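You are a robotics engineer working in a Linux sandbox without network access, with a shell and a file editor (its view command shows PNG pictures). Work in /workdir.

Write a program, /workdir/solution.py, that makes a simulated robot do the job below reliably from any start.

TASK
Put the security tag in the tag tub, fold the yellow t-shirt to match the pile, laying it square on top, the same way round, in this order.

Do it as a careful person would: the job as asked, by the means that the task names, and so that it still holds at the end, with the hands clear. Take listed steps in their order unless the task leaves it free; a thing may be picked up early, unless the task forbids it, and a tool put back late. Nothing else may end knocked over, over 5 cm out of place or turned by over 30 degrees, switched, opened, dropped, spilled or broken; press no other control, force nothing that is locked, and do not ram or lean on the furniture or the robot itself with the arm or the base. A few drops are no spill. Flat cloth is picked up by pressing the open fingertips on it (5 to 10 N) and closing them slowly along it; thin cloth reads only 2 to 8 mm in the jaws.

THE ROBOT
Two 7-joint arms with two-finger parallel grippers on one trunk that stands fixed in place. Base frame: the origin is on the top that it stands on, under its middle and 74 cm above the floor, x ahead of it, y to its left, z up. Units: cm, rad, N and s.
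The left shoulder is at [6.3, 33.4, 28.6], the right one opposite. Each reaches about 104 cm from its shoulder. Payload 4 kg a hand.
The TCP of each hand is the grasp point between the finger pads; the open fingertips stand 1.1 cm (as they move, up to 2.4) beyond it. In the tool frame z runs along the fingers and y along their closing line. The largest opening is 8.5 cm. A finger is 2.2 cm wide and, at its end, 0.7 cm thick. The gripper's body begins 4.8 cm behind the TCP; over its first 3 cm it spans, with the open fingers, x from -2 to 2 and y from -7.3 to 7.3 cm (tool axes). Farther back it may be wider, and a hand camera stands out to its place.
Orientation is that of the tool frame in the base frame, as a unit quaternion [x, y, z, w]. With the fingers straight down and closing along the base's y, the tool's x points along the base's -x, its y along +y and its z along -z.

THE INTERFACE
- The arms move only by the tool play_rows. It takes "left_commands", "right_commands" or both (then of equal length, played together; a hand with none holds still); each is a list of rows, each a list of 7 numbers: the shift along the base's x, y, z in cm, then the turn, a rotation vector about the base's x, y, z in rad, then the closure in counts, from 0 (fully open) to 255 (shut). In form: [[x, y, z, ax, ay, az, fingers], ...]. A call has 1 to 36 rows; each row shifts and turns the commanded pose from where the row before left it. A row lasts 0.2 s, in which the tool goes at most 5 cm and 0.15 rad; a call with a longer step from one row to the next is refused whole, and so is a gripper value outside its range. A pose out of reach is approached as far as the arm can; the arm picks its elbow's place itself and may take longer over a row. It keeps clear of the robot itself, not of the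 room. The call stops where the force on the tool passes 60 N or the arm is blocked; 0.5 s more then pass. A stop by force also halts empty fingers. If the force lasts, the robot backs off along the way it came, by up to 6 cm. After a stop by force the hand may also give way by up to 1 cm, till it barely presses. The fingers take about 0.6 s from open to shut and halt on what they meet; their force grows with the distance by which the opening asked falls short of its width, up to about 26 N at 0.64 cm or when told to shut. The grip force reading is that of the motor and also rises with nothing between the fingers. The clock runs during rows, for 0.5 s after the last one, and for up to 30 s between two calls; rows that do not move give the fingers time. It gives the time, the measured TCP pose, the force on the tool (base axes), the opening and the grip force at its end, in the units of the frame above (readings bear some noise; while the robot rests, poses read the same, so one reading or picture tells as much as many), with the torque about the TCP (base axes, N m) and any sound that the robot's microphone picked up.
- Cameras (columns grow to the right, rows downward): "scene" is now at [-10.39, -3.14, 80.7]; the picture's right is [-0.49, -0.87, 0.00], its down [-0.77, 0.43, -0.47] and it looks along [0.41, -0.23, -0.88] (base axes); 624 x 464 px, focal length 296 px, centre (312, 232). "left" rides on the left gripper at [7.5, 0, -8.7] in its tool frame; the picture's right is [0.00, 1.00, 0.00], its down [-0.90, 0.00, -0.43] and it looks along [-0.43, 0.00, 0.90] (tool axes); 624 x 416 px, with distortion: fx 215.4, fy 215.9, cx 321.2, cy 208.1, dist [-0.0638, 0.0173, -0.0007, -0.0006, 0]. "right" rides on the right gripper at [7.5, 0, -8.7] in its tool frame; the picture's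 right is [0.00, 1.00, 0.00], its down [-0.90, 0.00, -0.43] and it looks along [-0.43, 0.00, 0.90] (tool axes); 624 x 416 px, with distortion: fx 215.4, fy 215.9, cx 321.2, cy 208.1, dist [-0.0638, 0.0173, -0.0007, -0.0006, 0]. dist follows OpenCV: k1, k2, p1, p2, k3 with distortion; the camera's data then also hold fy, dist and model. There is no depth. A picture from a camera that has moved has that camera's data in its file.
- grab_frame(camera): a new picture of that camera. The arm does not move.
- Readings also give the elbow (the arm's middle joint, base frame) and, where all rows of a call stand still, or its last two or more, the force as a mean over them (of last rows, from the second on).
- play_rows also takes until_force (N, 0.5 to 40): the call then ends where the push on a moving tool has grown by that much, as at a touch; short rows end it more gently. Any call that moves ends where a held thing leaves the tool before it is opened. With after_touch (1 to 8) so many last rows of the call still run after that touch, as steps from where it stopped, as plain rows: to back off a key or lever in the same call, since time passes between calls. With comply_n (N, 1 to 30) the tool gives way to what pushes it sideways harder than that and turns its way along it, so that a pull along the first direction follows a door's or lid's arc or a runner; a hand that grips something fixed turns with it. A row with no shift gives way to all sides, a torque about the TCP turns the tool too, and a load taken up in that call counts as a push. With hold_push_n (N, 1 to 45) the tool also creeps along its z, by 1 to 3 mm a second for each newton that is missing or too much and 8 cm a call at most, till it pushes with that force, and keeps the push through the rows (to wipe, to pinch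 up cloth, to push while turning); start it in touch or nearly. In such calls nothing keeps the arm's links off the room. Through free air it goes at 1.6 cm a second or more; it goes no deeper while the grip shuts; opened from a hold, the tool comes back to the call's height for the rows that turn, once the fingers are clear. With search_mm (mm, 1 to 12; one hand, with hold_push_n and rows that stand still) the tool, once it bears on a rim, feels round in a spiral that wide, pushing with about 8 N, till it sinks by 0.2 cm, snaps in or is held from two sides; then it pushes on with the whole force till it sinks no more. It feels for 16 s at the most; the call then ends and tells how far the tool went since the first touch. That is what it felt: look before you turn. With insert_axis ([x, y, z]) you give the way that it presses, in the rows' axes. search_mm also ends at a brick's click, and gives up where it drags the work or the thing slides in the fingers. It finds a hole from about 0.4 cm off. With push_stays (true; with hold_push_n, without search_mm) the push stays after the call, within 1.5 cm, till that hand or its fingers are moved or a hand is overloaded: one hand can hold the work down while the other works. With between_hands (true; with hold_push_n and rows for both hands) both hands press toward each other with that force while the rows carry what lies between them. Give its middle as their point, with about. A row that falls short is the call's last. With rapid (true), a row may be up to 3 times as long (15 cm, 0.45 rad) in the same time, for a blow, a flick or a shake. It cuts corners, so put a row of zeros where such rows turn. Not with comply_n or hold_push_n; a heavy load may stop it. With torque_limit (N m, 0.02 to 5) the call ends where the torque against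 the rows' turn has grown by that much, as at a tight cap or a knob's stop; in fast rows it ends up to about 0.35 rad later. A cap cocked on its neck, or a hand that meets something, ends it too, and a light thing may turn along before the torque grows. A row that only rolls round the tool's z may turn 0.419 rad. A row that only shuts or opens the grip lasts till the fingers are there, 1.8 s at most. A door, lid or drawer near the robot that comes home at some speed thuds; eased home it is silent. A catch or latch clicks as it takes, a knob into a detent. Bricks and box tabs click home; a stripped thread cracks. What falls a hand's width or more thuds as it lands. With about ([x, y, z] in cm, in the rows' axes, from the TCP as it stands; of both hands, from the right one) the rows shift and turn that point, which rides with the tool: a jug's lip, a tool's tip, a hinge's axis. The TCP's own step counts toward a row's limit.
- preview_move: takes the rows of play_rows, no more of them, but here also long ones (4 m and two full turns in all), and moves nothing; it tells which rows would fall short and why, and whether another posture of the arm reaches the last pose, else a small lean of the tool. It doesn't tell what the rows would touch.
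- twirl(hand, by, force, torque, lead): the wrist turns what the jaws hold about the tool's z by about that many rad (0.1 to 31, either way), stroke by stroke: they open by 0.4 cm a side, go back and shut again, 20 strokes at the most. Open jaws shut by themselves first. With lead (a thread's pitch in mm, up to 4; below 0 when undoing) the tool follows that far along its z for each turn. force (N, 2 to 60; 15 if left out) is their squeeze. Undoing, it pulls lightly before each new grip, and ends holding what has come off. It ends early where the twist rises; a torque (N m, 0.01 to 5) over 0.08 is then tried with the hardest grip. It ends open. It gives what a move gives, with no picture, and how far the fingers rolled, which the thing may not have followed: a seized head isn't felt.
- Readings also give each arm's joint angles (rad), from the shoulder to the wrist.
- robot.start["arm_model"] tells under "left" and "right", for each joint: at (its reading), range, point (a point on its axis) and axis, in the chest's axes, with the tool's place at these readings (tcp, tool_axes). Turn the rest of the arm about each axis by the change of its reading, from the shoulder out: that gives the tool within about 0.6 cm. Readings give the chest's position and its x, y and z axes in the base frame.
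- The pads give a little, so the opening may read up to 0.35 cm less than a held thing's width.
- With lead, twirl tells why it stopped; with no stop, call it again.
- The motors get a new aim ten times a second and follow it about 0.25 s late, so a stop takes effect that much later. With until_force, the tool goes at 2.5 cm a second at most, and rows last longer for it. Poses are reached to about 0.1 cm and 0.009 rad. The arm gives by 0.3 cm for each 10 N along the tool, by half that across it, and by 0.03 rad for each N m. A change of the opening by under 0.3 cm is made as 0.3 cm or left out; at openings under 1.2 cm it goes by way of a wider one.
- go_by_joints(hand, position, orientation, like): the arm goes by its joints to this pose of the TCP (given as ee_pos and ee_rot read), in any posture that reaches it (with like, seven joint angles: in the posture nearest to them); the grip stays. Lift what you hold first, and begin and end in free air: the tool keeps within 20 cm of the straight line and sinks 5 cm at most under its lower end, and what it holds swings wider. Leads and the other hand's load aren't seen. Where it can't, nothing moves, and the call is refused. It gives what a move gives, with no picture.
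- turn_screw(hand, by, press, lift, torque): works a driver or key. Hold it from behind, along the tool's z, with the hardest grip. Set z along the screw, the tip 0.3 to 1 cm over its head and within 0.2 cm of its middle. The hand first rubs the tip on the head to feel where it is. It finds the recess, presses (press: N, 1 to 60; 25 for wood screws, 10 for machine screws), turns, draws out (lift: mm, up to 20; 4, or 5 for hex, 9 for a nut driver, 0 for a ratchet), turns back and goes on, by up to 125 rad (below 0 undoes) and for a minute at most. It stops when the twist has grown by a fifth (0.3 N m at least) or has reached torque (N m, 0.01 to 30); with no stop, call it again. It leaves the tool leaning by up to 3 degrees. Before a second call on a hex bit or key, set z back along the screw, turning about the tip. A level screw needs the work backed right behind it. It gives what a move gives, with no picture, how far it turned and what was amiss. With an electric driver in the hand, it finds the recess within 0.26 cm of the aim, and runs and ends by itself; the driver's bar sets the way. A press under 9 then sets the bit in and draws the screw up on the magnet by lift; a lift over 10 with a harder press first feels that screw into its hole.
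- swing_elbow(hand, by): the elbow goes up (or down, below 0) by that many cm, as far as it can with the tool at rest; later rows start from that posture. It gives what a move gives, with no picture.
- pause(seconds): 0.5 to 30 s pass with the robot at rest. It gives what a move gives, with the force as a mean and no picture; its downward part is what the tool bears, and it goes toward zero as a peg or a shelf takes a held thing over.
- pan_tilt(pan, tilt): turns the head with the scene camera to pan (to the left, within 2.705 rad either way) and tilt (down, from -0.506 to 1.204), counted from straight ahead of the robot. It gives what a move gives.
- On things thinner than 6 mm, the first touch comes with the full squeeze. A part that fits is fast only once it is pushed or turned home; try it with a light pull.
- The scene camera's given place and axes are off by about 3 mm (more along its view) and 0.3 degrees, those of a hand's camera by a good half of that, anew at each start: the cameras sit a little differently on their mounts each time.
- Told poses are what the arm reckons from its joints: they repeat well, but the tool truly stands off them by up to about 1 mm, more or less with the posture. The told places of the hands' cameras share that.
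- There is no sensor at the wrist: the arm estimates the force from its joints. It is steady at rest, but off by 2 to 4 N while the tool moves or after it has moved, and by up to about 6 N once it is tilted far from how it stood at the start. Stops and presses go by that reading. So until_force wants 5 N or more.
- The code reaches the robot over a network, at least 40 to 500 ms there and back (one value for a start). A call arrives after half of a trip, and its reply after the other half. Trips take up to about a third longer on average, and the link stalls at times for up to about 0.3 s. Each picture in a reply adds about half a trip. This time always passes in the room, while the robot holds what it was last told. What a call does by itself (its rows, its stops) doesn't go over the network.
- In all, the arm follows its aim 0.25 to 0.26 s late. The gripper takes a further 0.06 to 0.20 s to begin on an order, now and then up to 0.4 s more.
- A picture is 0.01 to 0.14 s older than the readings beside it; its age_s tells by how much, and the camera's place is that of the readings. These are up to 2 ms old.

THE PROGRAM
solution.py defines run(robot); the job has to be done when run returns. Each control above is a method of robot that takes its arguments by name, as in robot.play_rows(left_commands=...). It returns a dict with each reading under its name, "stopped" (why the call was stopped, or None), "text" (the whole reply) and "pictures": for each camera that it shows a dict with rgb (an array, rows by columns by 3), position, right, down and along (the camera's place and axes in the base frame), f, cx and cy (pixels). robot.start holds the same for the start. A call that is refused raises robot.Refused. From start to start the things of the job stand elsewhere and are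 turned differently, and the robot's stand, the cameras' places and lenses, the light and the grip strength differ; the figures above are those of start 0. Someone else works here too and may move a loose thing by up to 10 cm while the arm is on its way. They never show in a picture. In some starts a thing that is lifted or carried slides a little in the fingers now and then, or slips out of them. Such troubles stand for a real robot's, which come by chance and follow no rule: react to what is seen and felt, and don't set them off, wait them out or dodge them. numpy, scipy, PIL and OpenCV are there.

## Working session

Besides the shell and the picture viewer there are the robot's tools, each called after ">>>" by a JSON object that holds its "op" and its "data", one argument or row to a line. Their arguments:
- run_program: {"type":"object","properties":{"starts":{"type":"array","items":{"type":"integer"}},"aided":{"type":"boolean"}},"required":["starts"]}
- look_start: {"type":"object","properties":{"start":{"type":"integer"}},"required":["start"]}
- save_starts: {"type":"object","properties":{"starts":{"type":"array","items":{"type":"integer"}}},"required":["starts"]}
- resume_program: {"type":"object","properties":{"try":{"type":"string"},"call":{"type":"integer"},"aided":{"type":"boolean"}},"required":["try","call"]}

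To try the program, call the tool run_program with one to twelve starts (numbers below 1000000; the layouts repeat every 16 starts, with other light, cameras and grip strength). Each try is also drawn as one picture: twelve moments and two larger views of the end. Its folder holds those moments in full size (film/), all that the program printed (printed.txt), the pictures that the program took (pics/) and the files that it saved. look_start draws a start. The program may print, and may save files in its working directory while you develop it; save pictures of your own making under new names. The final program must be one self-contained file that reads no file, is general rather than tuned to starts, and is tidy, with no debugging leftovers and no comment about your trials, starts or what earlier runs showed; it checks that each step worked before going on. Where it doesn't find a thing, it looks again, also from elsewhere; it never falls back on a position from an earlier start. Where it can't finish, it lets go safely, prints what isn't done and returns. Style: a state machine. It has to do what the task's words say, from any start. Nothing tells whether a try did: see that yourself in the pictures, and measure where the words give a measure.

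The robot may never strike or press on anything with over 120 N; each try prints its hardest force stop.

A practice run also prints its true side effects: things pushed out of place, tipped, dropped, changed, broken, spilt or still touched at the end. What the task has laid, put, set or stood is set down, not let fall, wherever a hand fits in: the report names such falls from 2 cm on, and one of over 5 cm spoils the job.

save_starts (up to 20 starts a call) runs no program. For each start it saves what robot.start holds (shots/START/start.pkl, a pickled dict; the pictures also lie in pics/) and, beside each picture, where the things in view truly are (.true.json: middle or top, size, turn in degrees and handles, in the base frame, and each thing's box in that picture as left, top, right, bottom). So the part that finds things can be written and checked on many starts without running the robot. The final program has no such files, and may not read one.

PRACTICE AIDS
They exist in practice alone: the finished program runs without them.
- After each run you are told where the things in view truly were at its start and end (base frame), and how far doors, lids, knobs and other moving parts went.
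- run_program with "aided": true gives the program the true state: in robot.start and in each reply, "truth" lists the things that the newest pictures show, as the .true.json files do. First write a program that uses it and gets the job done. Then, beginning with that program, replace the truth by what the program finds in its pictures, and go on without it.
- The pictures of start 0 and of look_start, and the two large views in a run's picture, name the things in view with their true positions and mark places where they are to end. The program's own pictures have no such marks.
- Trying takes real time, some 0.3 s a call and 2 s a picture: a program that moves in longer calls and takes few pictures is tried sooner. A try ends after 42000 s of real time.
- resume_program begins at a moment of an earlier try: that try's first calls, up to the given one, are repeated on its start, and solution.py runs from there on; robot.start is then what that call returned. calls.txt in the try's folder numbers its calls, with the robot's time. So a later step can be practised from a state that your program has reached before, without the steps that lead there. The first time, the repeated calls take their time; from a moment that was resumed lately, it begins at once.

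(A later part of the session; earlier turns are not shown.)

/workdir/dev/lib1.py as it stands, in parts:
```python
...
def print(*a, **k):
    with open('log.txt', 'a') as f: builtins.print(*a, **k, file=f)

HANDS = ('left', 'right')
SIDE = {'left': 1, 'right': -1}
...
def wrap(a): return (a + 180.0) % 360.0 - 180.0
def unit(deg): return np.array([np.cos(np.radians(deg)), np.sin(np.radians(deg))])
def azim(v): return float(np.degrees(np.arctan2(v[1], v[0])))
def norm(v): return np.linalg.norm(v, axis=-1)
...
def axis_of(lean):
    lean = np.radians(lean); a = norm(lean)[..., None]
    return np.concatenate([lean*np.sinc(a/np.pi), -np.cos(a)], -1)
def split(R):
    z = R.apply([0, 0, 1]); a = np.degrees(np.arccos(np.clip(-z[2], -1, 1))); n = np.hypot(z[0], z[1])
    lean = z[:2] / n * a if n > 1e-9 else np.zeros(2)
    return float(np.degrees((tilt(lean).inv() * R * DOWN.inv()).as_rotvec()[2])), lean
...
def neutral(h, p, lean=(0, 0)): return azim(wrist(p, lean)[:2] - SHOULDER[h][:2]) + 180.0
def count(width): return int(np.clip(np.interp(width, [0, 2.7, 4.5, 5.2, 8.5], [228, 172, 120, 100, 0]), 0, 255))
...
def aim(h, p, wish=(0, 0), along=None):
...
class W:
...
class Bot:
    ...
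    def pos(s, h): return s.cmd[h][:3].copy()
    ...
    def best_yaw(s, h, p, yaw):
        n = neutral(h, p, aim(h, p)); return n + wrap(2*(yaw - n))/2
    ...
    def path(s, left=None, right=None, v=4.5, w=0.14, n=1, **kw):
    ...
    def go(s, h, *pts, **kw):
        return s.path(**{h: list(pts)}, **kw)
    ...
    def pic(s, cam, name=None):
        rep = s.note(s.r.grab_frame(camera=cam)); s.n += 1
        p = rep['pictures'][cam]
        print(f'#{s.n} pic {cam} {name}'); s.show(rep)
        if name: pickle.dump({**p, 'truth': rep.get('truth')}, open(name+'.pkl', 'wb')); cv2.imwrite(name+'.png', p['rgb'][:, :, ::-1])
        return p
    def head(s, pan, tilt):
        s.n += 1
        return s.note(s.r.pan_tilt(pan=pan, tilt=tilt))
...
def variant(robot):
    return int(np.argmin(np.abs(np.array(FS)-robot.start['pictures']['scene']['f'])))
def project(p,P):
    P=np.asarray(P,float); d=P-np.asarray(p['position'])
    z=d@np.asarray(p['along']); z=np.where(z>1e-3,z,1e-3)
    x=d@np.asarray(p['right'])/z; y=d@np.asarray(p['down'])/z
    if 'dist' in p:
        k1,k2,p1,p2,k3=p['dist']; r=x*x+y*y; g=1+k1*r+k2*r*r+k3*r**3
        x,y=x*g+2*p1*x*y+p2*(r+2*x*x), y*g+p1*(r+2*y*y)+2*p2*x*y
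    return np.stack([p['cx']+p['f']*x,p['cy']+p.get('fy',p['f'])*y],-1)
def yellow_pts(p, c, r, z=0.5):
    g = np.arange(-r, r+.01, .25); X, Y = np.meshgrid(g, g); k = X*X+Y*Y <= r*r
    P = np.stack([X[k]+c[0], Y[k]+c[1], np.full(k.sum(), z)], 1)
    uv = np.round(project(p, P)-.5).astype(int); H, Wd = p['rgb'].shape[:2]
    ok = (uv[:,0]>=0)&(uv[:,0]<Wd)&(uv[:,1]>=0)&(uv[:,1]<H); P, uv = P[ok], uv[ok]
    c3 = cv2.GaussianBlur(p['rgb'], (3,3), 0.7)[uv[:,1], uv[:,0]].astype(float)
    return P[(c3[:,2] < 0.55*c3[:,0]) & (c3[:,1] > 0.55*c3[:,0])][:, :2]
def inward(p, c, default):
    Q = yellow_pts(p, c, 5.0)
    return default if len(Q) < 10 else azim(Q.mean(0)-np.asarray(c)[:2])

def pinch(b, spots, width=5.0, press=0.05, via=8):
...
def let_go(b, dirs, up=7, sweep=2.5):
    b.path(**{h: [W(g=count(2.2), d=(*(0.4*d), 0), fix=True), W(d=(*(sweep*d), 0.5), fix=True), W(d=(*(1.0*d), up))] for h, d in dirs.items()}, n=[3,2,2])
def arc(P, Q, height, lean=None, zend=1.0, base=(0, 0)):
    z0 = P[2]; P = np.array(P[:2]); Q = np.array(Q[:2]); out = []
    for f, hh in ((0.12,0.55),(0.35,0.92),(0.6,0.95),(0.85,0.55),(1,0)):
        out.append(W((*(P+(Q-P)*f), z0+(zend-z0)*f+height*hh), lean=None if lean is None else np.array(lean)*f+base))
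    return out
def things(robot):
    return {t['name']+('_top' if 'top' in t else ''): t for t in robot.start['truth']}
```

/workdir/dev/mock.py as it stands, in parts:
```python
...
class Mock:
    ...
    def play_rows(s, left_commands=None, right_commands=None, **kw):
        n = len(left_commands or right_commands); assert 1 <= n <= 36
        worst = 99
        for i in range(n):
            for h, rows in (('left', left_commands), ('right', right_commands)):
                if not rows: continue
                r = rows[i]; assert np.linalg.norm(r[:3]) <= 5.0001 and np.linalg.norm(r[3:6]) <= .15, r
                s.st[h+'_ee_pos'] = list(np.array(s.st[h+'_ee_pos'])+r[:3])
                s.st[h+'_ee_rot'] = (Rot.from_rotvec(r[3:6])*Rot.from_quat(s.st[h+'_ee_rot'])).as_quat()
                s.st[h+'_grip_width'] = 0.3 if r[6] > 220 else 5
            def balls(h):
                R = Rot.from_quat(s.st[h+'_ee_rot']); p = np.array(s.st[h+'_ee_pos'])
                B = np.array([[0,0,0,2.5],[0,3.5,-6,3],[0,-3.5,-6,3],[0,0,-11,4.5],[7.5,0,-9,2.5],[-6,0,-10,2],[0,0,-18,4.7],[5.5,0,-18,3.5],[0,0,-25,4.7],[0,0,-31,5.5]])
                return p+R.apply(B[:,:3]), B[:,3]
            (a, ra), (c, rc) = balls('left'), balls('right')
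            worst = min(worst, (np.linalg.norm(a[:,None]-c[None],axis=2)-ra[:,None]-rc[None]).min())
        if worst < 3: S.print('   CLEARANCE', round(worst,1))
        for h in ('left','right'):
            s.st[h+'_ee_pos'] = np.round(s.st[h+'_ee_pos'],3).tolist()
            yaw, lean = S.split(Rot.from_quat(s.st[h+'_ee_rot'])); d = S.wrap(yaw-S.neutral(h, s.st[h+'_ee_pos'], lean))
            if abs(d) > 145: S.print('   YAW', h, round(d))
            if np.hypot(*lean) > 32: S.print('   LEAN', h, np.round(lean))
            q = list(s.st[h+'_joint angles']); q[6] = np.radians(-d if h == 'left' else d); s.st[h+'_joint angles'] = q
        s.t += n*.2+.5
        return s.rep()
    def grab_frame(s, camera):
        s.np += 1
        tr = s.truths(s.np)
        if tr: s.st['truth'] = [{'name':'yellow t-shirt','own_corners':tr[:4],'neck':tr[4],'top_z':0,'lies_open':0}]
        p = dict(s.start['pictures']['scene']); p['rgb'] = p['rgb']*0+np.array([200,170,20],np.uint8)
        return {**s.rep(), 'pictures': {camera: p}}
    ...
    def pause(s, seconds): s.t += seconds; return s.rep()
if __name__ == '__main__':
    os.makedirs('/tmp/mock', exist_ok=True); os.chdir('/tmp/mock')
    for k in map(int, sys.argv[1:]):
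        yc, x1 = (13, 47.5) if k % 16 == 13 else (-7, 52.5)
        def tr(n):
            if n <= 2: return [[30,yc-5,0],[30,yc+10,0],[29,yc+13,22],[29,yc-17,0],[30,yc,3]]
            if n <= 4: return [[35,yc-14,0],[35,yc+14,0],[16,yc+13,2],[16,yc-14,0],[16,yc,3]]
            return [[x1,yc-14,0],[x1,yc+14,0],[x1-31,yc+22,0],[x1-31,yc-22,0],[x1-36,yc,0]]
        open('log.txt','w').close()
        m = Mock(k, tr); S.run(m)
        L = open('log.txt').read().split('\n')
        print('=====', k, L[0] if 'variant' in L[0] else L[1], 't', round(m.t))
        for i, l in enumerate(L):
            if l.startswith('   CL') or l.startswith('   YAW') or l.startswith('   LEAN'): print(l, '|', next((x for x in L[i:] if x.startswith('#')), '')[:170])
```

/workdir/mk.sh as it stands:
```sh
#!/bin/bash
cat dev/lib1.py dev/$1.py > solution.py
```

View /workdir/v/m.png

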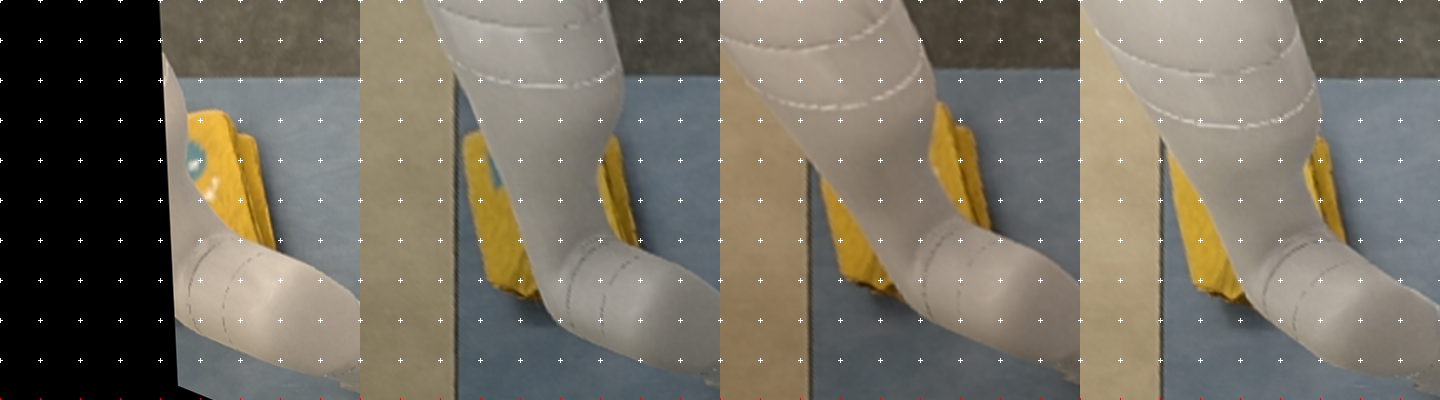

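```bash
cd /workdir; cat > dev/e8.py <<'EOF'

FS = [313.5,249.3,265.7,238.1,298.4,321.9, 309.3,273.5,233.0,253.4,293.7,277.7]
# starts 12,28,60,108,156,172, 14,30,62,110,142,190
def run(robot):
    k = variant(robot); b = Bot(robot); A = k < 6; k %= 6; print('variant', A, k)
    T = things(robot); sg = 1 if A else -1
    yc = 12 if A else -7
    H1, H2 = ('left', 'right') if A else ('right', 'left')
    tag, tub = T['security tag'], T['tag tub_top']
    PARK = {'left': (38, yc+38, 24), 'right': (38, yc-38, 24)}
    def park(): b.path(**{h: W(PARK[h], yaw=180, lean=(0,0)) for h in HANDS})
    p = tag['centre'][:2]; h = H2
    b.path(**{H1: W((26, 58, 34) if A else (30,-45,34), yaw=180)})
    b.go(h, W((*p, 18), yaw=b.best_yaw(h, (*p, 2), tag['yaw']), g=count(5.5)))
    b.go(h, W(z=0.3, lean=aim(h, (*p, 0.3), along=tag['yaw']), fix=True), W(g=255, fix=True), n=[1,4])
    p = tub['top'][:2]
    b.go(h, W(z=14), W((*p, 14), lean=(0,0), yaw=b.best_yaw(h, (*p, 2), tub['yaw'])), W(z=1.2), W(g=count(4.2)), W(z=20), n=[1,1,1,3,1])
    b.pic(H1, 'pile')
    tops = [t for t in b.last.get('truth', []) if 'folded' in t['name']]
    top = max(tops, key=lambda t: t['centre'][2]) if tops else {'centre': [25, 58], 'yaw': 100 if A else -78}
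    Pc, c = np.array(top['centre'][:2], float), unit(top['yaw']+90); print('pile', top)
    b.head(0.1 if A else -0.1, 1.15)
    own = np.array(T['yellow t-shirt']['own_corners'])[:, :2]; a = azim(own[2]-own[0])
    p1, inw = own[2]+2.43*unit(a-12.4), a+156.8
    yaw = b.best_yaw(H1, (*p1, 0), inw); yawA = 270 if abs(wrap(yaw-inw)) < 90 else 90
    if not A: yawA += 180
    b.path(**{H1: W((*p1, 18), yaw=yaw), H2: W(PARK[H2], yaw=180+sg*50)})
    if not pinch(b, {H1: (p1, yaw)}): print('MISS'); return
    xh = 29
    b.go(H1, W((p1[0]+3, p1[1]+2, 22)), W((xh,yc-sg*15,49.5), yaw=yawA, lean=(0,0)), W(), n=[5,7,5])
    print('azimuth', azim(b.c[3]-b.c[0]))
    b.go(H1, W((xh,yc-sg*15,44)), W((xh,yc-sg*7,39.5)), W((xh,yc+sg*3,33.5)), W((xh,yc+sg*15,22.5)), v=3.5)
    p = b.pic('scene', 'a0')
    q = b.c[3][:2]; d = inward(p, q, 90*sg); print('inward', d)
    if not pinch(b, {H2: (q+1.3*unit(d), d+180)}): print('MISS'); return
    X = (lambda x: x+5) if A else (lambda x: 56.5-x)
    dz = 6.5; half = 20.0
    b.path(**{H1: [W((32,yc+sg*17,31)), W((X(42),yc+sg*half,33.5)), W()], H2: [W((30,yc-sg*16,20), lean=(0,0)), W((X(42),yc-sg*half,33.5+dz), yaw=180+90*sg), W()]}, v=4, n=[1,1,3])
    lay = [(41,27.5,20,1),(36,23,20,1),(27,18.5,20,1),(20,13,19,.8),(17,6.5,16,.4),(16,1.5,14,0)]
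    b.path(**{H1: [W((X(x),yc+sg*y,z)) for x,z,y,f in lay], H2: [W((X(x),yc-sg*y,z+dz*f)) for x,z,y,f in lay]}, v=3.5)
    b.path(**{h: [W(g=count(3), d=(0,0,0.6)), W(d=(0,0,10)), W((36,yc+SIDE[h]*32,22))] for h in HANDS}, n=[3,1,1])
    b.pic('scene', 'a2')
    e = sorted(b.c[:2, :2], key=lambda q: q[1]); R, L = e
    print('hem', L, R, norm(L-R))
    if norm(L-R) < 22: return
    u = (L-R)/norm(L-R); v = np.array([-u[1], u[0]])*sg
    if not pinch(b, {'left': (L-1.5*u+1.0*v, azim(u)), 'right': (R+1.5*u+1.0*v, azim(u)+180)}): print('MISS'); return
    half = (norm(L-R)-3)/2+0.3
    def both(pts, **kw):
        return b.path(**{h: [W((X(q[0]), yc+SIDE[h]*(q[2] if len(q) > 2 else half), q[1]), yaw=180-90*SIDE[h], lean=(0,0)) for q in pts] for h in HANDS}, **kw)
    both([(29,12),(27,32),(30,44),(43,44),(43,44)], v=4, n=[1,1,1,1,3])
    b.pic('scene', 'a3')
    land = [(43,43),(37,40),(30,36.5),(22,31.5)]
    flat = not A and k in (1, 2, 4, 5); gamma = k == 3
    if flat: both(land+[(16,24),(9,15),(4,7),(3,0.8)], v=3.5)
    elif gamma: both(land+[(17,24),(14,18.5),(17,15),(24,10),(30,4),(32,1.0)], v=3.5)
    else: both(land+[(18,25),(15,18,12),(20,9,12),(16,1.5,12)], v=3.5)
    let_go(b, {h: np.array([sg*(1. if gamma else -1.), 0]) for h in HANDS}, sweep=1.5)
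    park()
    p = b.pic('scene', 'a5')
    v = np.array([sg, 0.]); u = np.array([0, 1.])
    def outline(p):
        Q = yellow_pts(p, (X(26), yc), 26); Q = Q[np.abs(Q[:, 1]-yc) < 24]
        return Q@v, Q@u
    s, t = outline(p)
    top = np.percentile(s[np.abs(t-yc) < 8], 99.8)
    band = np.abs(top-s-17) < 1; uc = (t[band].min()+t[band].max())/2
    print('collar', top, 'centre', uc, 'body', t[band].max()-t[band].min())
    F = lambda U, D: v*(top-D)+u*(uc+U)
    def edge(p, sd, d0, d1):
        s, t = outline(p); m = (top-s > d0) & (top-s < d1); U = (t[m]-uc)*sd; e = U > U.max()-0.5
        return U.max(), float(np.mean(top-s[m][e]))
    def fold_pair(p, d0, d1, uf, width=5.0, lean=35):
        E = {h: edge(p, SIDE[h], d0, d1) for h in HANDS}; print('edges', E)
        pinch(b, {h: (F(SIDE[h]*(E[h][0]-1.0), E[h][1]), 180) for h in HANDS}, width=width)
        for h in HANDS:
            sd = SIDE[h]; Ug = E[h][0]-1.0
            kw = {h: arc(b.pos(h), F(sd*(2*uf-Ug), E[h][1]), 0.8*(Ug-uf), lean=sd*u*lean)}
            if h == 'left': kw['right'] = [W(lean=u*f*lean) for f in (.3, .6, .9)]
            b.path(**kw, v=3)
            let_go(b, {h: -sd*u}, sweep=1.5)
            b.go(h, W(PARK[h], lean=(0,0)))
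    uf = [9.4, 9.0, 9.4, 9.2, 9.2, 9.2][k]
    if gamma:
        fold_pair(p, 19, 21, uf-0.3); p = b.pic('scene', 'a6')
    if k == (4 if A else 5):
        fold_pair(p, 15, 17, uf-0.3, width=4.0); p = b.pic('scene', 'a6')
    fold_pair(p, 3, 13, uf, width=4.0 if k % 2 else 5.0)
    p = b.pic('scene', 'a7')
    if not A and k in (2, 4):
        fold_pair(p, 31, 33, uf-0.3, width=4.0); p = b.pic('scene', 'a6')
    far = H2; near = H1; yaw = 180+90*sg
    leans = lambda: {far: SIDE[far]*-u*22, near: SIDE[near]*-u*15}
    def two(points, width=5.0):
        b.path(**{h: W((*(points[h]+SIDE[h]*u*3), 14), yaw=yaw, lean=leans()[h], fix=True) for h in HANDS})
        return pinch(b, {h: (points[h], yaw, leans()[h]) for h in HANDS}, width=width)
    t3 = gamma or (not A and k == 4)
    if not A and k == 4:
        s, t = outline(p); end = top-s[np.abs(t-uc) < 7].min()
        two({h: F(SIDE[h]*6.5, end-1.2) for h in HANDS})
        D = 2*(end-2.0-22.3)
        b.path(**{h: arc(b.pos(h), b.pos(h)[:2]+D*v, 0.38*D, zend=2) for h in HANDS}, v=3)
        let_go(b, {h: v for h in HANDS}, sweep=1.5)
        park(); p = b.pic('scene', 'a8')
    s, t = outline(p); ug = [6.5, 5.8, 7.2, 6.8, 6.5, 6.5][k]
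    if t3:
        end = top-s[np.abs(t-uc) < 7].min(); band = np.abs(top-s-(end-4)) < 1
    else:
        band = np.abs(top-s-8) < 1
    um = (t[band].min()+t[band].max())/2-uc; print('strip', t[band].max()-t[band].min(), um)
    pts = {}
    for h in HANDS:
        m = np.abs(t-uc-um-SIDE[h]*ug) < 0.8
        pts[h] = F(um+SIDE[h]*ug, top-s[m].min()-1.5) if t3 else F(um+SIDE[h]*ug, top-s[m].max()+1.5)
    two(pts, 5.5)
    on_table = A and k == 5
    if on_table: Pc, c = np.array([30., yc+6]), unit(180)
    z0 = 0 if on_table else 6.3
    n = np.array([-c[1], c[0]]); n *= np.sign(n[1])
    def carry(path, **kw):
        out = {h: [] for h in HANDS}
        for mid, z, nn, *lead in path:
            for h in HANDS:
                wish = -SIDE[h]*nn*(22 if h == far else 15)+(lead[0] if lead else 0)
                out[h].append(W((*(mid+SIDE[h]*(ug+0.2)*nn), z), yaw=yaw+wrap(azim(nn)-90), lean=wish))
        return b.path(**out, **kw)
    m0 = (b.pos('left')+b.pos('right'))[:2]/2
    if t3:
        carry([(m0+v*3, 9, u), (m0+v*10, 20, u), (m0+v*12, 30, u)], v=4)
        b.pic('scene', 'a9')
        carry([(Pc+c*14, z0+24, n)]*2, v=4, n=[1,3])
        carry([(Pc+c*s_, z0+h_, n, c*l) for s_, h_, l in ((13,22,0),(9,19.5,0),(3,15.5,8),(-4,8.5,18),(-8,3.5,28),(-9.3,1.5,30))], v=3)
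        let_go(b, {h: -c for h in HANDS}, sweep=1.5)
    else:
        carry([(m0-v*2, 8, u), (m0-v*8, 20, u), (m0-v*12, 34, u), (m0-v*12, 47, u), (m0-v*12, 47, u)], v=4, n=[1,1,1,1,3])
        b.pic('scene', 'a9')
        carry([((Pc+c*9+m0-v*12)/2+(4,0), 48, u)]+[(Pc+c*9, z0+41, n)]*2, v=4, n=[1,1,4])
        carry([(Pc+c*s_, z0+h_, n) for s_, h_ in ((5,38.2),(0,34.5),(-6,29),(-11,24),(-12,22.5))], v=3)
        b.pic('scene', 'a10')
        carry([(Pc+c*s_, z0+h_, n, -c*l) for s_, h_, l in ((-8,20,0),(-2,16,6),(4,10,16),(8,4,26),(9.3,1.8,30))], v=3)
        let_go(b, {h: c for h in HANDS}, sweep=1.5)
    b.path(**{near: [W(d=(0,0,8)), W((*(Pc+(6*0,0)), 32), yaw=180, lean=(0,0))], far: [W(d=(*(SIDE[far]*n*12),8)), W(PARK[far], yaw=180, lean=(0,0))]})
    b.pic(near, 'b0')
EOF
python3 - <<'EOF'
s=open('/workdir/dev/mock.py').read()
s=s[:s.index("if __name__")]
s=s.replace("p = dict(s.start['pictures']['scene']); p['rgb'] = p['rgb']*0+np.array([200,170,20],np.uint8)",
"""p = dict(s.start['pictures']['scene']); p.update(position=[30,0,100], right=[0,-1,0], down=[-1,0,0], along=[0,0,-1], f=300); im = p['rgb']*0+np.array([80,100,130],np.uint8)
        import cv2
        cv2.fillPoly(im, [np.round(S.project(p, np.c_[s.poly, np.zeros(len(s.poly))])).astype(np.int32)], (200,170,20)); p['rgb'] = im""")
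s=s.replace("yaw, lean = S.split(Rot.from_quat(s.st[h+'_ee_rot'])); d = S.wrap(yaw-S.neutral(h, s.st[h+'_ee_pos'], lean))","yaw, lean = S.split(Rot.from_quat(s.st[h+'_ee_rot'])); d = S.wrap(yaw-S.neutral(h, np.array(s.st[h+'_ee_pos'])+2.4*S.axis_of(lean), lean))")
s=s.replace("if worst < 3","if worst < 1.5").replace("> 32","> 45")
s+='''
if __name__ == '__main__':
    os.makedirs('/tmp/mock', exist_ok=True); os.chdir('/tmp/mock')
    for k in map(int, sys.argv[1:]):
        A = k % 16 == 12; yc = 12 if A else -7; sg = 1 if A else -1
        X = (lambda x: x+5) if A else (lambda x: 56.5-x)
        def tr(n):
            if n <= 2: return [[30,yc-5,0],[30,yc+10,0],[29,yc+13,22],[29-sg*7,yc-sg*12,0],[30,yc,3]]
            return [[X(32),yc-15.5,0],[X(32),yc+15.5,0],[16,yc+13,2],[16,yc-14,0],[16,yc,3]]
        open('log.txt','w').close()
        m = Mock(k, tr)
        half = [(37.5,6),(33,16),(30,21),(25,18),(24,15.5),(14 if A else 2,15.5)]
        m.poly = [(X(x),yc+y) for x,y in half]+[(X(x),yc-y) for x,y in half[::-1]]
        S.run(m)
        L = open('log.txt').read().split('\\n')
        print('=====', k, L[0] if 'variant' in L[0] else L[1], 't', round(m.t))
        for i, l in enumerate(L):
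            if l.startswith('   CL') or l.startswith('   YAW') or l.startswith('   LEAN'): print(l, '|', next((x for x in L[i:] if x.startswith('#')), '').replace(' F[0.0, 0.0, 0.0]','')[:170])
'''
open('/workdir/dev/mock.py','w').write(s)
EOF
./mk.sh e8; python3 dev/mock.py 12 28 60 108 156 172 14 30 62 110 142 190
```

```text
===== 12 variant True 0 t 121
   YAW right -163 | #1 t=5.3 rows=24 real=0 l [26.0, 58.0, 34.0] [180.0, 0.0, 0.0] w5
   YAW left 147 | #10 t=34.4 rows=35 real=0 l [29.0, -3.0, 49.5] [270.0, 0.0, 0.0] w0.3
   LEAN right [-8. 54.] | #41 t=108.7 rows=17 real=0 l [15.0, 63.0, 47.3] [280.0, 3.0, -15.0] w0.3 r [17.3, 49.8, 47.3] [280.0, -8.0, 54.0] w0.3
   LEAN right [ 6. 52.] | #42 t=111.6 rows=12 real=0 l [35.7, 66.7, 28.8] [280.0, 3.0, -15.0] w0.3 r [38.0, 53.5, 28.8] [280.0, 6.0, 52.0] w0.3
===== 28 variant True 1 t 122
   YAW right -161 | #1 t=5.3 rows=24 real=0 l [26.0, 58.0, 34.0] [180.0, 0.0, 0.0] w5
   YAW left 147 | #10 t=34.4 rows=35 real=0 l [29.0, -3.0, 49.5] [270.0, 0.0, 0.0] w0.3
   LEAN right [-8. 54.] | #41 t=109.3 rows=17 real=0 l [15.1, 62.3, 47.3] [280.0, 3.0, -15.0] w0.3 r [17.2, 50.5, 47.3] [280.0, -8.0, 54.0] w0.3
   LEAN right [10. 52.] | #42 t=112.2 rows=12 real=0 l [35.8, 66.0, 28.8] [280.0, 3.0, -15.0] w0.3 r [37.9, 54.2, 28.8] [280.0, 10.0, 52.0] w0.3
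===== 60 variant True 2 t 121
   YAW right -161 | #1 t=5.3 rows=24 real=0 l [26.0, 58.0, 34.0] [180.0, -0.0, -0.0] w5
   YAW left 147 | #10 t=34.4 rows=35 real=0 l [29.0, -3.0, 49.5] [270.0, 0.0, 0.0] w0.3
   LEAN right [-8. 52.] | #41 t=108.7 rows=17 real=0 l [14.9, 63.7, 47.3] [280.0, 3.0, -15.0] w0.3 r [17.4, 49.1, 47.3] [280.0, -8.0, 52.0] w0.3
   LEAN right [ 8. 50.] | #42 t=111.6 rows=12 real=0 l [35.5, 67.4, 28.8] [280.0, 3.0, -15.0] w0.3 r [38.1, 52.8, 28.8] [280.0, 8.0, 50.0] w0.3
===== 108 variant True 3 t 137
   YAW right -173 | #1 t=5.3 rows=24 real=0 l [26.0, 58.0, 34.0] [180.0, 0.0, 0.0] w5
   YAW left 147 | #10 t=34.4 rows=35 real=0 l [29.0, -3.0, 49.5] [270.0, 0.0, 0.0] w0.3
   CLEARANCE 1.5 | #30 t=84.6 rows=7 real=0 l [22.5, 12.4, 8.5] [180.0, -0.0, 35.0] w5
   CLEARANCE -0.9 | #46 t=119.0 rows=6 real=0 l [20.2, 18.6, 1.1] [270.0, 0.0, 14.0] w5 r [20.3, 5.1, 1.3] [270.0, -0.0, 22.0] w5
   YAW left 148 | #46 t=119.0 rows=6 real=0 l [20.2, 18.6, 1.1] [270.0, 0.0, 14.0] w5 r [20.3, 5.1, 1.3] [270.0, -0.0, 22.0] w5
   CLEARANCE -0.9 | #47 t=121.3 rows=9 real=0 l [20.2, 18.5, 0.3] [270.0, 0.0, 14.0] w0.3 r [20.3, 4.9, 0.5] [270.0, -0.0, 22.0] w0.3
   YAW left 148 | #47 t=121.3 rows=9 real=0 l [20.2, 18.5, 0.3] [270.0, 0.0, 14.0] w0.3 r [20.3, 4.9, 0.5] [270.0, -0.0, 22.0] w0.3
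   CLEARANCE -0.6 | #48 t=124.0 rows=11 real=0 l [32.2, 18.7, 30.0] [270.0, 0.0, -15.0] w0.3 r [32.3, 4.7, 30.0] [270.0, -0.0, 22.0] w0.3
   LEAN right [-6. 46.] | #51 t=131.0 rows=14 real=0 l [32.9, 66.5, 7.8] [280.0, -27.0, -20.0] w0.3 r [35.4, 52.7, 7.8] [280.0, -6.0, 46.0] w0.3
   LEAN right [-6. 52.] | #52 t=132.9 rows=7 real=0 l [35.8, 67.0, 15.3] [280.0, -27.0, -20.0] w5 r [38.2, 53.2, 15.3] [280.0, -6.0, 52.0] w5
===== 156 variant True 4 t 136
   YAW right 170 | #1 t=5.3 rows=24 real=0 l [26.0, 58.0, 34.0] [180.0, -0.0, 0.0] w5
   YAW left 147 | #10 t=30.8 rows=35 real=0 l [29.0, -3.0, 49.5] [270.0, 0.0, 0.0] w0.3
   LEAN right [-8. 54.] | #50 t=124.3 rows=17 real=0 l [15.0, 63.0, 47.3] [280.0, 3.0, -15.0] w0.3 r [17.3, 49.8, 47.3] [280.0, -8.0, 54.0] w0.3
   LEAN right [ 6. 52.] | #51 t=127.2 rows=12 real=0 l [35.7, 66.7, 28.8] [280.0, 3.0, -15.0] w0.3 r [38.0, 53.5, 28.8] [280.0, 6.0, 52.0] w0.3
===== 172 variant True 5 t 132
   YAW right 170 | #1 t=5.3 rows=24 real=0 l [26.0, 58.0, 34.0] [180.0, 0.0, 0.0] w5
   YAW left 147 | #10 t=30.8 rows=35 real=0 l [29.0, -3.0, 49.5] [270.0, 0.0, 0.0] w0.3
   CLEARANCE -1.0 | #44 t=114.5 rows=36 real=0 l [21.3, 24.7, 2.9] [83.0, 27.0, 10.0] w0.3 r [21.3, 11.3, 2.9] [270.0, 18.0, 25.0] w0.3
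   CLEARANCE 1.4 | #45 t=119.6 rows=23 real=0 l [20.7, 24.7, 1.8] [-90.0, 64.0, 20.0] w0.3 r [20.7, 11.3, 1.8] [270.0, 18.0, 28.0] w0.3
   LEAN left [64. 20.] | #45 t=119.6 rows=23 real=0 l [20.7, 24.7, 1.8] [-90.0, 64.0, 20.0] w0.3 r [20.7, 11.3, 1.8] [270.0, 18.0, 28.0] w0.3
   CLEARANCE -2.5 | #46 t=122.7 rows=13 real=0 l [17.8, 24.7, 9.3] [270.0, 10.0, 28.0] w5 r [17.8, 11.3, 9.3] [270.0, 12.0, 26.0] w5
   YAW left 165 | #46 t=122.7 rows=13 real=0 l [17.8, 24.7, 9.3] [270.0, 10.0, 28.0] w5 r [17.8, 11.3, 9.3] [270.0, 12.0, 26.0] w5
   CLEARANCE 1.3 | #47 t=130.4 rows=36 real=0 l [29.0, 18.6, 30.7] [157.0, 0.0, 1.0] w5 r [36.3, -23.8, 23.4] [188.0, 2.0, 2.0] w5
===== 14 variant False 0 t 119
   YAW left -179 | #1 t=5.3 rows=24 real=0 r [30.0, -45.0, 34.0] [180.0, 0.0, 0.0] w5
   YAW right -152 | #10 t=31.6 rows=30 real=0 r [29.0, 8.0, 49.5] [90.0, 4.0, 4.0] w0.3
   CLEARANCE -1.3 | #37 t=96.2 rows=5 real=0 l [20.3, -0.8, 1.2] [90.0, 0.0, -20.0] w5 r [20.3, -13.7, 0.9] [90.0, 0.0, -5.0] w5
   YAW right -147 | #37 t=96.2 rows=5 real=0 l [20.3, -0.8, 1.2] [90.0, 0.0, -20.0] w5 r [20.3, -13.7, 0.9] [90.0, 0.0, -5.0] w5
   CLEARANCE -1.3 | #38 t=98.5 rows=9 real=0 l [20.3, -0.6, 0.4] [90.0, 0.0, -20.0] w0.3 r [20.3, -13.6, 0.2] [90.0, 0.0, -5.0] w0.3
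   YAW right -147 | #38 t=98.5 rows=9 real=0 l [20.3, -0.6, 0.4] [90.0, 0.0, -20.0] w0.3 r [20.3, -13.6, 0.2] [90.0, 0.0, -5.0] w0.3
   CLEARANCE -0.2 | #39 t=102.6 rows=18 real=0 l [32.3, -0.4, 47.0] [90.0, 0.0, -22.0] w0.3 r [32.3, -13.8, 47.0] [90.0, 0.0, 15.0] w0.3
   YAW right -149 | #41 t=107.5 rows=22 real=0 l [32.4, 66.4, 47.3] [102.0, 8.0, -18.0] w0.3 r [35.2, 53.3, 47.3] [102.0, 20.0, 60.0] w0.3
   LEAN right [20. 60.] | #41 t=107.5 rows=22 real=0 l [32.4, 66.4, 47.3] [102.0, 8.0, -18.0] w0.3 r [35.2, 53.3, 47.3] [102.0, 20.0, 60.0] w0.3
   YAW left -163 | #42 t=110.4 rows=12 real=0 l [11.9, 62.1, 28.8] [102.0, 5.0, -22.0] w0.3 r [14.7, 49.0, 28.8] [102.0, -14.0, 36.0] w0.3
   YAW right -153 | #42 t=110.4 rows=12 real=0 l [11.9, 62.1, 28.8] [102.0, 5.0, -22.0] w0.3 r [14.7, 49.0, 28.8] [102.0, -14.0, 36.0] w0.3
   LEAN right [-4. 46.] | #44 t=113.3 rows=12 real=0 l [32.7, 66.5, 8.1] [102.0, -25.0, -28.0] w0.3 r [35.5, 53.4, 8.1] [102.0, -4.0, 46.0] w0.3
   LEAN right [-6. 54.] | #45 t=115.2 rows=7 real=0 l [35.5, 67.1, 15.6] [102.0, -25.0, -28.0] w5 r [38.3, 54.0, 15.6] [102.0, -6.0, 54.0] w5
   CLEARANCE -4.2 | #46 t=118.7 rows=15 real=0 l [38.0, 31.0, 24.0] [180.0, 0.0, 0.0] w5 r [25.0, 58.0, 32.0] [180.0, 6.0, 54.0] w5
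   LEAN right [ 6. 54.] | #46 t=118.7 rows=15 real=0 l [38.0, 31.0, 24.0] [180.0, 0.0, 0.0] w5 r [25.0, 58.0, 32.0] [180.0, 6.0, 54.0] w5
===== 30 variant False 1 t 119
   YAW left 177 | #1 t=5.3 rows=24 real=0 r [30.0, -45.0, 34.0] [180.0, 0.0, 0.0] w5
   YAW right -152 | #10 t=31.6 rows=30 real=0 r [29.0, 8.0, 49.5] [90.0, 4.0, 4.0] w0.3
   CLEARANCE -2.0 | #37 t=96.4 rows=5 real=0 l [20.2, -1.5, 1.2] [90.0, -0.0, -21.0] w5 r [20.3, -12.9, 0.9] [90.0, -0.0, -3.0] w5
   YAW right -147 | #37 t=96.4 rows=5 real=0 l [20.2, -1.5, 1.2] [90.0, -0.0, -21.0] w5 r [20.3, -12.9, 0.9] [90.0, -0.0, -3.0] w5
   CLEARANCE -2.0 | #38 t=98.7 rows=9 real=0 l [20.2, -1.3, 0.5] [90.0, -0.0, -21.0] w0.3 r [20.3, -12.9, 0.1] [90.0, -0.0, -3.0] w0.3
   YAW right -147 | #38 t=98.7 rows=9 real=0 l [20.2, -1.3, 0.5] [90.0, -0.0, -21.0] w0.3 r [20.3, -12.9, 0.1] [90.0, -0.0, -3.0] w0.3
   CLEARANCE -1.1 | #39 t=102.8 rows=18 real=0 l [32.2, -1.1, 47.0] [90.0, -0.0, -22.0] w0.3 r [32.3, -13.1, 47.0] [90.0, -0.0, 15.0] w0.3
   YAW right -148 | #41 t=107.7 rows=22 real=0 l [32.6, 65.7, 47.3] [102.0, 8.0, -20.0] w0.3 r [35.1, 54.0, 47.3] [102.0, 18.0, 62.0] w0.3
   LEAN right [18. 62.] | #41 t=107.7 rows=22 real=0 l [32.6, 65.7, 47.3] [102.0, 8.0, -20.0] w0.3 r [35.1, 54.0, 47.3] [102.0, 18.0, 62.0] w0.3
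   YAW left -163 | #42 t=110.6 rows=12 real=0 l [12.0, 61.4, 28.8] [102.0, 5.0, -22.0] w0.3 r [14.5, 49.6, 28.8] [102.0, -14.0, 38.0] w0.3
   YAW right -154 | #42 t=110.6 rows=12 real=0 l [12.0, 61.4, 28.8] [102.0, 5.0, -22.0] w0.3 r [14.5, 49.6, 28.8] [102.0, -14.0, 38.0] w0.3
   LEAN right [-4. 48.] | #44 t=113.5 rows=12 real=0 l [32.8, 65.8, 8.1] [102.0, -25.0, -28.0] w0.3 r [35.3, 54.1, 8.1] [102.0, -4.0, 48.0] w0.3
   LEAN right [-4. 54.] | #45 t=115.4 rows=7 real=0 l [35.7, 66.4, 15.6] [102.0, -25.0, -28.0] w5 r [38.2, 54.7, 15.6] [102.0, -4.0, 54.0] w5
   CLEARANCE -4.8 | #46 t=118.9 rows=15 real=0 l [38.0, 31.0, 24.0] [180.0, 0.0, 0.0] w5 r [25.0, 58.0, 32.0] [180.0, 6.0, 54.0] w5
   LEAN right [ 6. 54.] | #46 t=118.9 rows=15 real=0 l [38.0, 31.0, 24.0] [180.0, 0.0, 0.0] w5 r [25.0, 58.0, 32.0] [180.0, 6.0, 54.0] w5
===== 62 variant False 2 t 137
   YAW left -176 | #1 t=5.3 rows=24 real=0 r [30.0, -45.0, 34.0] [180.0, 0.0, 0.0] w5
   YAW right -152 | #10 t=31.6 rows=30 real=0 r [29.0, 8.0, 49.5] [90.0, 4.0, 4.0] w0.3
   CLEARANCE -0.3 | #46 t=114.8 rows=5 real=0 l [20.7, -0.0, 1.2] [90.0, -0.0, -19.0] w5 r [20.8, -14.4, 0.9] [90.0, 0.0, -5.0] w5
   YAW right -146 | #46 t=114.8 rows=5 real=0 l [20.7, -0.0, 1.2] [90.0, -0.0, -19.0] w5 r [20.8, -14.4, 0.9] [90.0, 0.0, -5.0] w5
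   CLEARANCE -0.3 | #47 t=117.1 rows=9 real=0 l [20.7, 0.1, 0.4] [90.0, -0.0, -19.0] w0.3 r [20.8, -14.3, 0.2] [90.0, 0.0, -5.0] w0.3
   YAW right -146 | #47 t=117.1 rows=9 real=0 l [20.7, 0.1, 0.4] [90.0, -0.0, -19.0] w0.3 r [20.8, -14.3, 0.2] [90.0, 0.0, -5.0] w0.3
   CLEARANCE 1.0 | #48 t=121.2 rows=18 real=0 l [32.7, 0.3, 47.0] [90.0, -0.0, -22.0] w0.3 r [32.8, -14.5, 47.0] [90.0, 0.0, 15.0] w0.3
   YAW right -145 | #50 t=126.1 rows=22 real=0 l [32.3, 67.1, 47.3] [102.0, 10.0, -18.0] w0.3 r [35.3, 52.6, 47.3] [102.0, 12.0, 62.0] w0.3
   LEAN right [12. 62.] | #50 t=126.1 rows=22 real=0 l [32.3, 67.1, 47.3] [102.0, 10.0, -18.0] w0.3 r [35.3, 52.6, 47.3] [102.0, 12.0, 62.0] w0.3
   YAW left -164 | #51 t=129.0 rows=12 real=0 l [11.7, 62.7, 28.8] [102.0, 5.0, -22.0] w0.3 r [14.8, 48.3, 28.8] [102.0, -14.0, 36.0] w0.3
   YAW right -153 | #51 t=129.0 rows=12 real=0 l [11.7, 62.7, 28.8] [102.0, 5.0, -22.0] w0.3 r [14.8, 48.3, 28.8] [102.0, -14.0, 36.0] w0.3
   LEAN right [-6. 46.] | #53 t=131.9 rows=12 real=0 l [32.6, 67.2, 8.1] [102.0, -25.0, -28.0] w0.3 r [35.6, 52.7, 8.1] [102.0, -6.0, 46.0] w0.3
   LEAN right [-2. 50.] | #54 t=133.8 rows=7 real=0 l [35.4, 67.8, 15.6] [102.0, -25.0, -28.0] w5 r [38.5, 53.3, 15.6] [102.0, -2.0, 50.0] w5
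   CLEARANCE -3.9 | #55 t=137.3 rows=15 real=0 l [38.0, 31.0, 24.0] [180.0, 0.0, 0.0] w5 r [25.0, 58.0, 32.0] [180.0, 6.0, 54.0] w5
   LEAN right [ 6. 54.] | #55 t=137.3 rows=15 real=0 l [38.0, 31.0, 24.0] [180.0, 0.0, 0.0] w5 r [25.0, 58.0, 32.0] [180.0, 6.0, 54.0] w5
===== 110 variant False 3 t 149
   YAW left 166 | #1 t=5.3 rows=24 real=0 r [30.0, -45.0, 34.0] [180.0, 0.0, 0.0] w5
   YAW right -152 | #10 t=31.8 rows=30 real=0 r [29.0, 8.0, 49.5] [90.0, 4.0, 4.0] w0.3
   LEAN right [16. 52.] | #50 t=124.9 rows=21 real=0 l [37.2, 67.8, 30.3] [102.0, 5.0, -22.0] w0.3 r [40.2, 54.1, 30.3] [102.0, 16.0, 52.0] w0.3
   YAW right -156 | #51 t=132.6 rows=36 real=0 l [15.1, 63.1, 8.8] [278.0, 33.0, -15.0] w0.3 r [18.0, 49.4, 8.8] [102.0, -3.0, 27.0] w0.3
   YAW left 177 | #52 t=137.9 rows=24 real=0 l [14.4, 62.9, 7.8] [462.0, 34.0, -15.0] w0.3 r [17.4, 49.2, 7.8] [102.0, -4.0, 26.0] w0.3
   YAW right -157 | #52 t=137.9 rows=24 real=0 l [14.4, 62.9, 7.8] [462.0, 34.0, -15.0] w0.3 r [17.4, 49.2, 7.8] [102.0, -4.0, 26.0] w0.3
   YAW left 173 | #53 t=139.8 rows=7 real=0 l [11.6, 62.3, 15.3] [462.0, 34.0, -15.0] w5 r [14.5, 48.6, 15.3] [102.0, -12.0, 28.0] w5
   YAW right -155 | #53 t=139.8 rows=7 real=0 l [11.6, 62.3, 15.3] [462.0, 34.0, -15.0] w5 r [14.5, 48.6, 15.3] [102.0, -12.0, 28.0] w5
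   CLEARANCE -6.9 | #54 t=147.5 rows=36 real=0 l [34.1, 36.8, 23.9] [218.0, 5.0, -2.0] w5 r [23.6, 56.7, 30.8] [169.0, 4.0, 51.0] w5
   LEAN right [ 4. 51.] | #54 t=147.5 rows=36 real=0 l [34.1, 36.8, 23.9] [218.0, 5.0, -2.0] w5 r [23.6, 56.7, 30.8] [169.0, 4.0, 51.0] w5
   CLEARANCE -1.3 | #55 t=149.0 rows=5 real=0 l [38.0, 31.0, 24.0] [180.0, 0.0, 0.0] w5 r [25.0, 58.0, 32.0] [180.0, 6.0, 54.0] w5
   LEAN right [ 6. 54.] | #55 t=149.0 rows=5 real=0 l [38.0, 31.0, 24.0] [180.0, 0.0, 0.0] w5 r [25.0, 58.0, 32.0] [180.0, 6.0, 54.0] w5
===== 142 variant False 4 t 162
   YAW left -177 | #1 t=5.3 rows=24 real=0 r [30.0, -45.0, 34.0] [180.0, 0.0, 0.0] w5
   YAW right -152 | #10 t=31.6 rows=30 real=0 r [29.0, 8.0, 49.5] [90.0, 4.0, 4.0] w0.3
   LEAN right [12. 54.] | #57 t=138.3 rows=21 real=0 l [37.3, 67.5, 30.3] [102.0, 5.0, -22.0] w0.3 r [40.1, 54.4, 30.3] [102.0, 12.0, 54.0] w0.3
   YAW right -157 | #58 t=146.0 rows=36 real=0 l [15.2, 62.8, 8.8] [278.0, 33.0, -15.0] w0.3 r [17.9, 49.7, 8.8] [102.0, -3.0, 27.0] w0.3
   YAW left 177 | #59 t=151.3 rows=24 real=0 l [14.5, 62.6, 7.8] [462.0, 34.0, -15.0] w0.3 r [17.3, 49.5, 7.8] [102.0, -4.0, 26.0] w0.3
   YAW right -157 | #59 t=151.3 rows=24 real=0 l [14.5, 62.6, 7.8] [462.0, 34.0, -15.0] w0.3 r [17.3, 49.5, 7.8] [102.0, -4.0, 26.0] w0.3
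   YAW left 173 | #60 t=153.2 rows=7 real=0 l [11.7, 62.0, 15.3] [462.0, 34.0, -15.0] w5 r [14.5, 48.9, 15.3] [102.0, -10.0, 28.0] w5
   YAW right -156 | #60 t=153.2 rows=7 real=0 l [11.7, 62.0, 15.3] [462.0, 34.0, -15.0] w5 r [14.5, 48.9, 15.3] [102.0, -10.0, 28.0] w5
   CLEARANCE -6.7 | #61 t=160.9 rows=36 real=0 l [34.1, 36.8, 23.9] [218.0, 5.0, -2.0] w5 r [23.6, 56.8, 30.8] [169.0, 4.0, 51.0] w5
   LEAN right [ 4. 51.] | #61 t=160.9 rows=36 real=0 l [34.1, 36.8, 23.9] [218.0, 5.0, -2.0] w5 r [23.6, 56.8, 30.8] [169.0, 4.0, 51.0] w5
   CLEARANCE -1.2 | #62 t=162.4 rows=5 real=0 l [38.0, 31.0, 24.0] [180.0, 0.0, 0.0] w5 r [25.0, 58.0, 32.0] [180.0, 6.0, 54.0] w5
   LEAN right [ 6. 54.] | #62 t=162.4 rows=5 real=0 l [38.0, 31.0, 24.0] [180.0, 0.0, 0.0] w5 r [25.0, 58.0, 32.0] [180.0, 6.0, 54.0] w5
===== 190 variant False 5 t 138
   YAW left -178 | #1 t=5.3 rows=24 real=0 r [30.0, -45.0, 34.0] [180.0, 0.0, 0.0] w5
   YAW right -152 | #10 t=31.8 rows=30 real=0 r [29.0, 8.0, 49.5] [90.0, 4.0, 4.0] w0.3
   CLEARANCE -1.3 | #46 t=115.0 rows=5 real=0 l [20.2, -0.8, 1.2] [90.0, -0.0, -20.0] w5 r [20.3, -13.7, 0.9] [90.0, 0.0, -5.0] w5
   YAW right -147 | #46 t=115.0 rows=5 real=0 l [20.2, -0.8, 1.2] [90.0, -0.0, -20.0] w5 r [20.3, -13.7, 0.9] [90.0, 0.0, -5.0] w5
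   CLEARANCE -1.3 | #47 t=117.3 rows=9 real=0 l [20.2, -0.6, 0.4] [90.0, -0.0, -20.0] w0.3 r [20.3, -13.6, 0.2] [90.0, 0.0, -5.0] w0.3
   YAW right -147 | #47 t=117.3 rows=9 real=0 l [20.2, -0.6, 0.4] [90.0, -0.0, -20.0] w0.3 r [20.3, -13.6, 0.2] [90.0, 0.0, -5.0] w0.3
   CLEARANCE -0.2 | #48 t=121.4 rows=18 real=0 l [32.2, -0.4, 47.0] [90.0, -0.0, -22.0] w0.3 r [32.3, -13.8, 47.0] [90.0, 0.0, 15.0] w0.3
   YAW right -149 | #50 t=126.3 rows=22 real=0 l [32.4, 66.4, 47.3] [102.0, 8.0, -18.0] w0.3 r [35.2, 53.3, 47.3] [102.0, 20.0, 60.0] w0.3
   LEAN right [20. 60.] | #50 t=126.3 rows=22 real=0 l [32.4, 66.4, 47.3] [102.0, 8.0, -18.0] w0.3 r [35.2, 53.3, 47.3] [102.0, 20.0, 60.0] w0.3
   YAW left -163 | #51 t=129.2 rows=12 real=0 l [11.9, 62.1, 28.8] [102.0, 5.0, -22.0] w0.3 r [14.7, 49.0, 28.8] [102.0, -14.0, 36.0] w0.3
   YAW right -153 | #51 t=129.2 rows=12 real=0 l [11.9, 62.1, 28.8] [102.0, 5.0, -22.0] w0.3 r [14.7, 49.0, 28.8] [102.0, -14.0, 36.0] w0.3
   LEAN right [-4. 46.] | #53 t=132.1 rows=12 real=0 l [32.7, 66.5, 8.1] [102.0, -25.0, -28.0] w0.3 r [35.5, 53.4, 8.1] [102.0, -4.0, 46.0] w0.3
   LEAN right [-6. 54.] | #54 t=134.0 rows=7 real=0 l [35.5, 67.1, 15.6] [102.0, -25.0, -28.0] w5 r [38.3, 54.0, 15.6] [102.0, -6.0, 54.0] w5
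   CLEARANCE -4.2 | #55 t=137.5 rows=15 real=0 l [38.0, 31.0, 24.0] [180.0, 0.0, 0.0] w5 r [25.0, 58.0, 32.0] [180.0, 6.0, 54.0] w5
   LEAN right [ 6. 54.] | #55 t=137.5 rows=15 real=0 l [38.0, 31.0, 24.0] [180.0, 0.0, 0.0] w5 r [25.0, 58.0, 32.0] [180.0, 6.0, 54.0] w5
```

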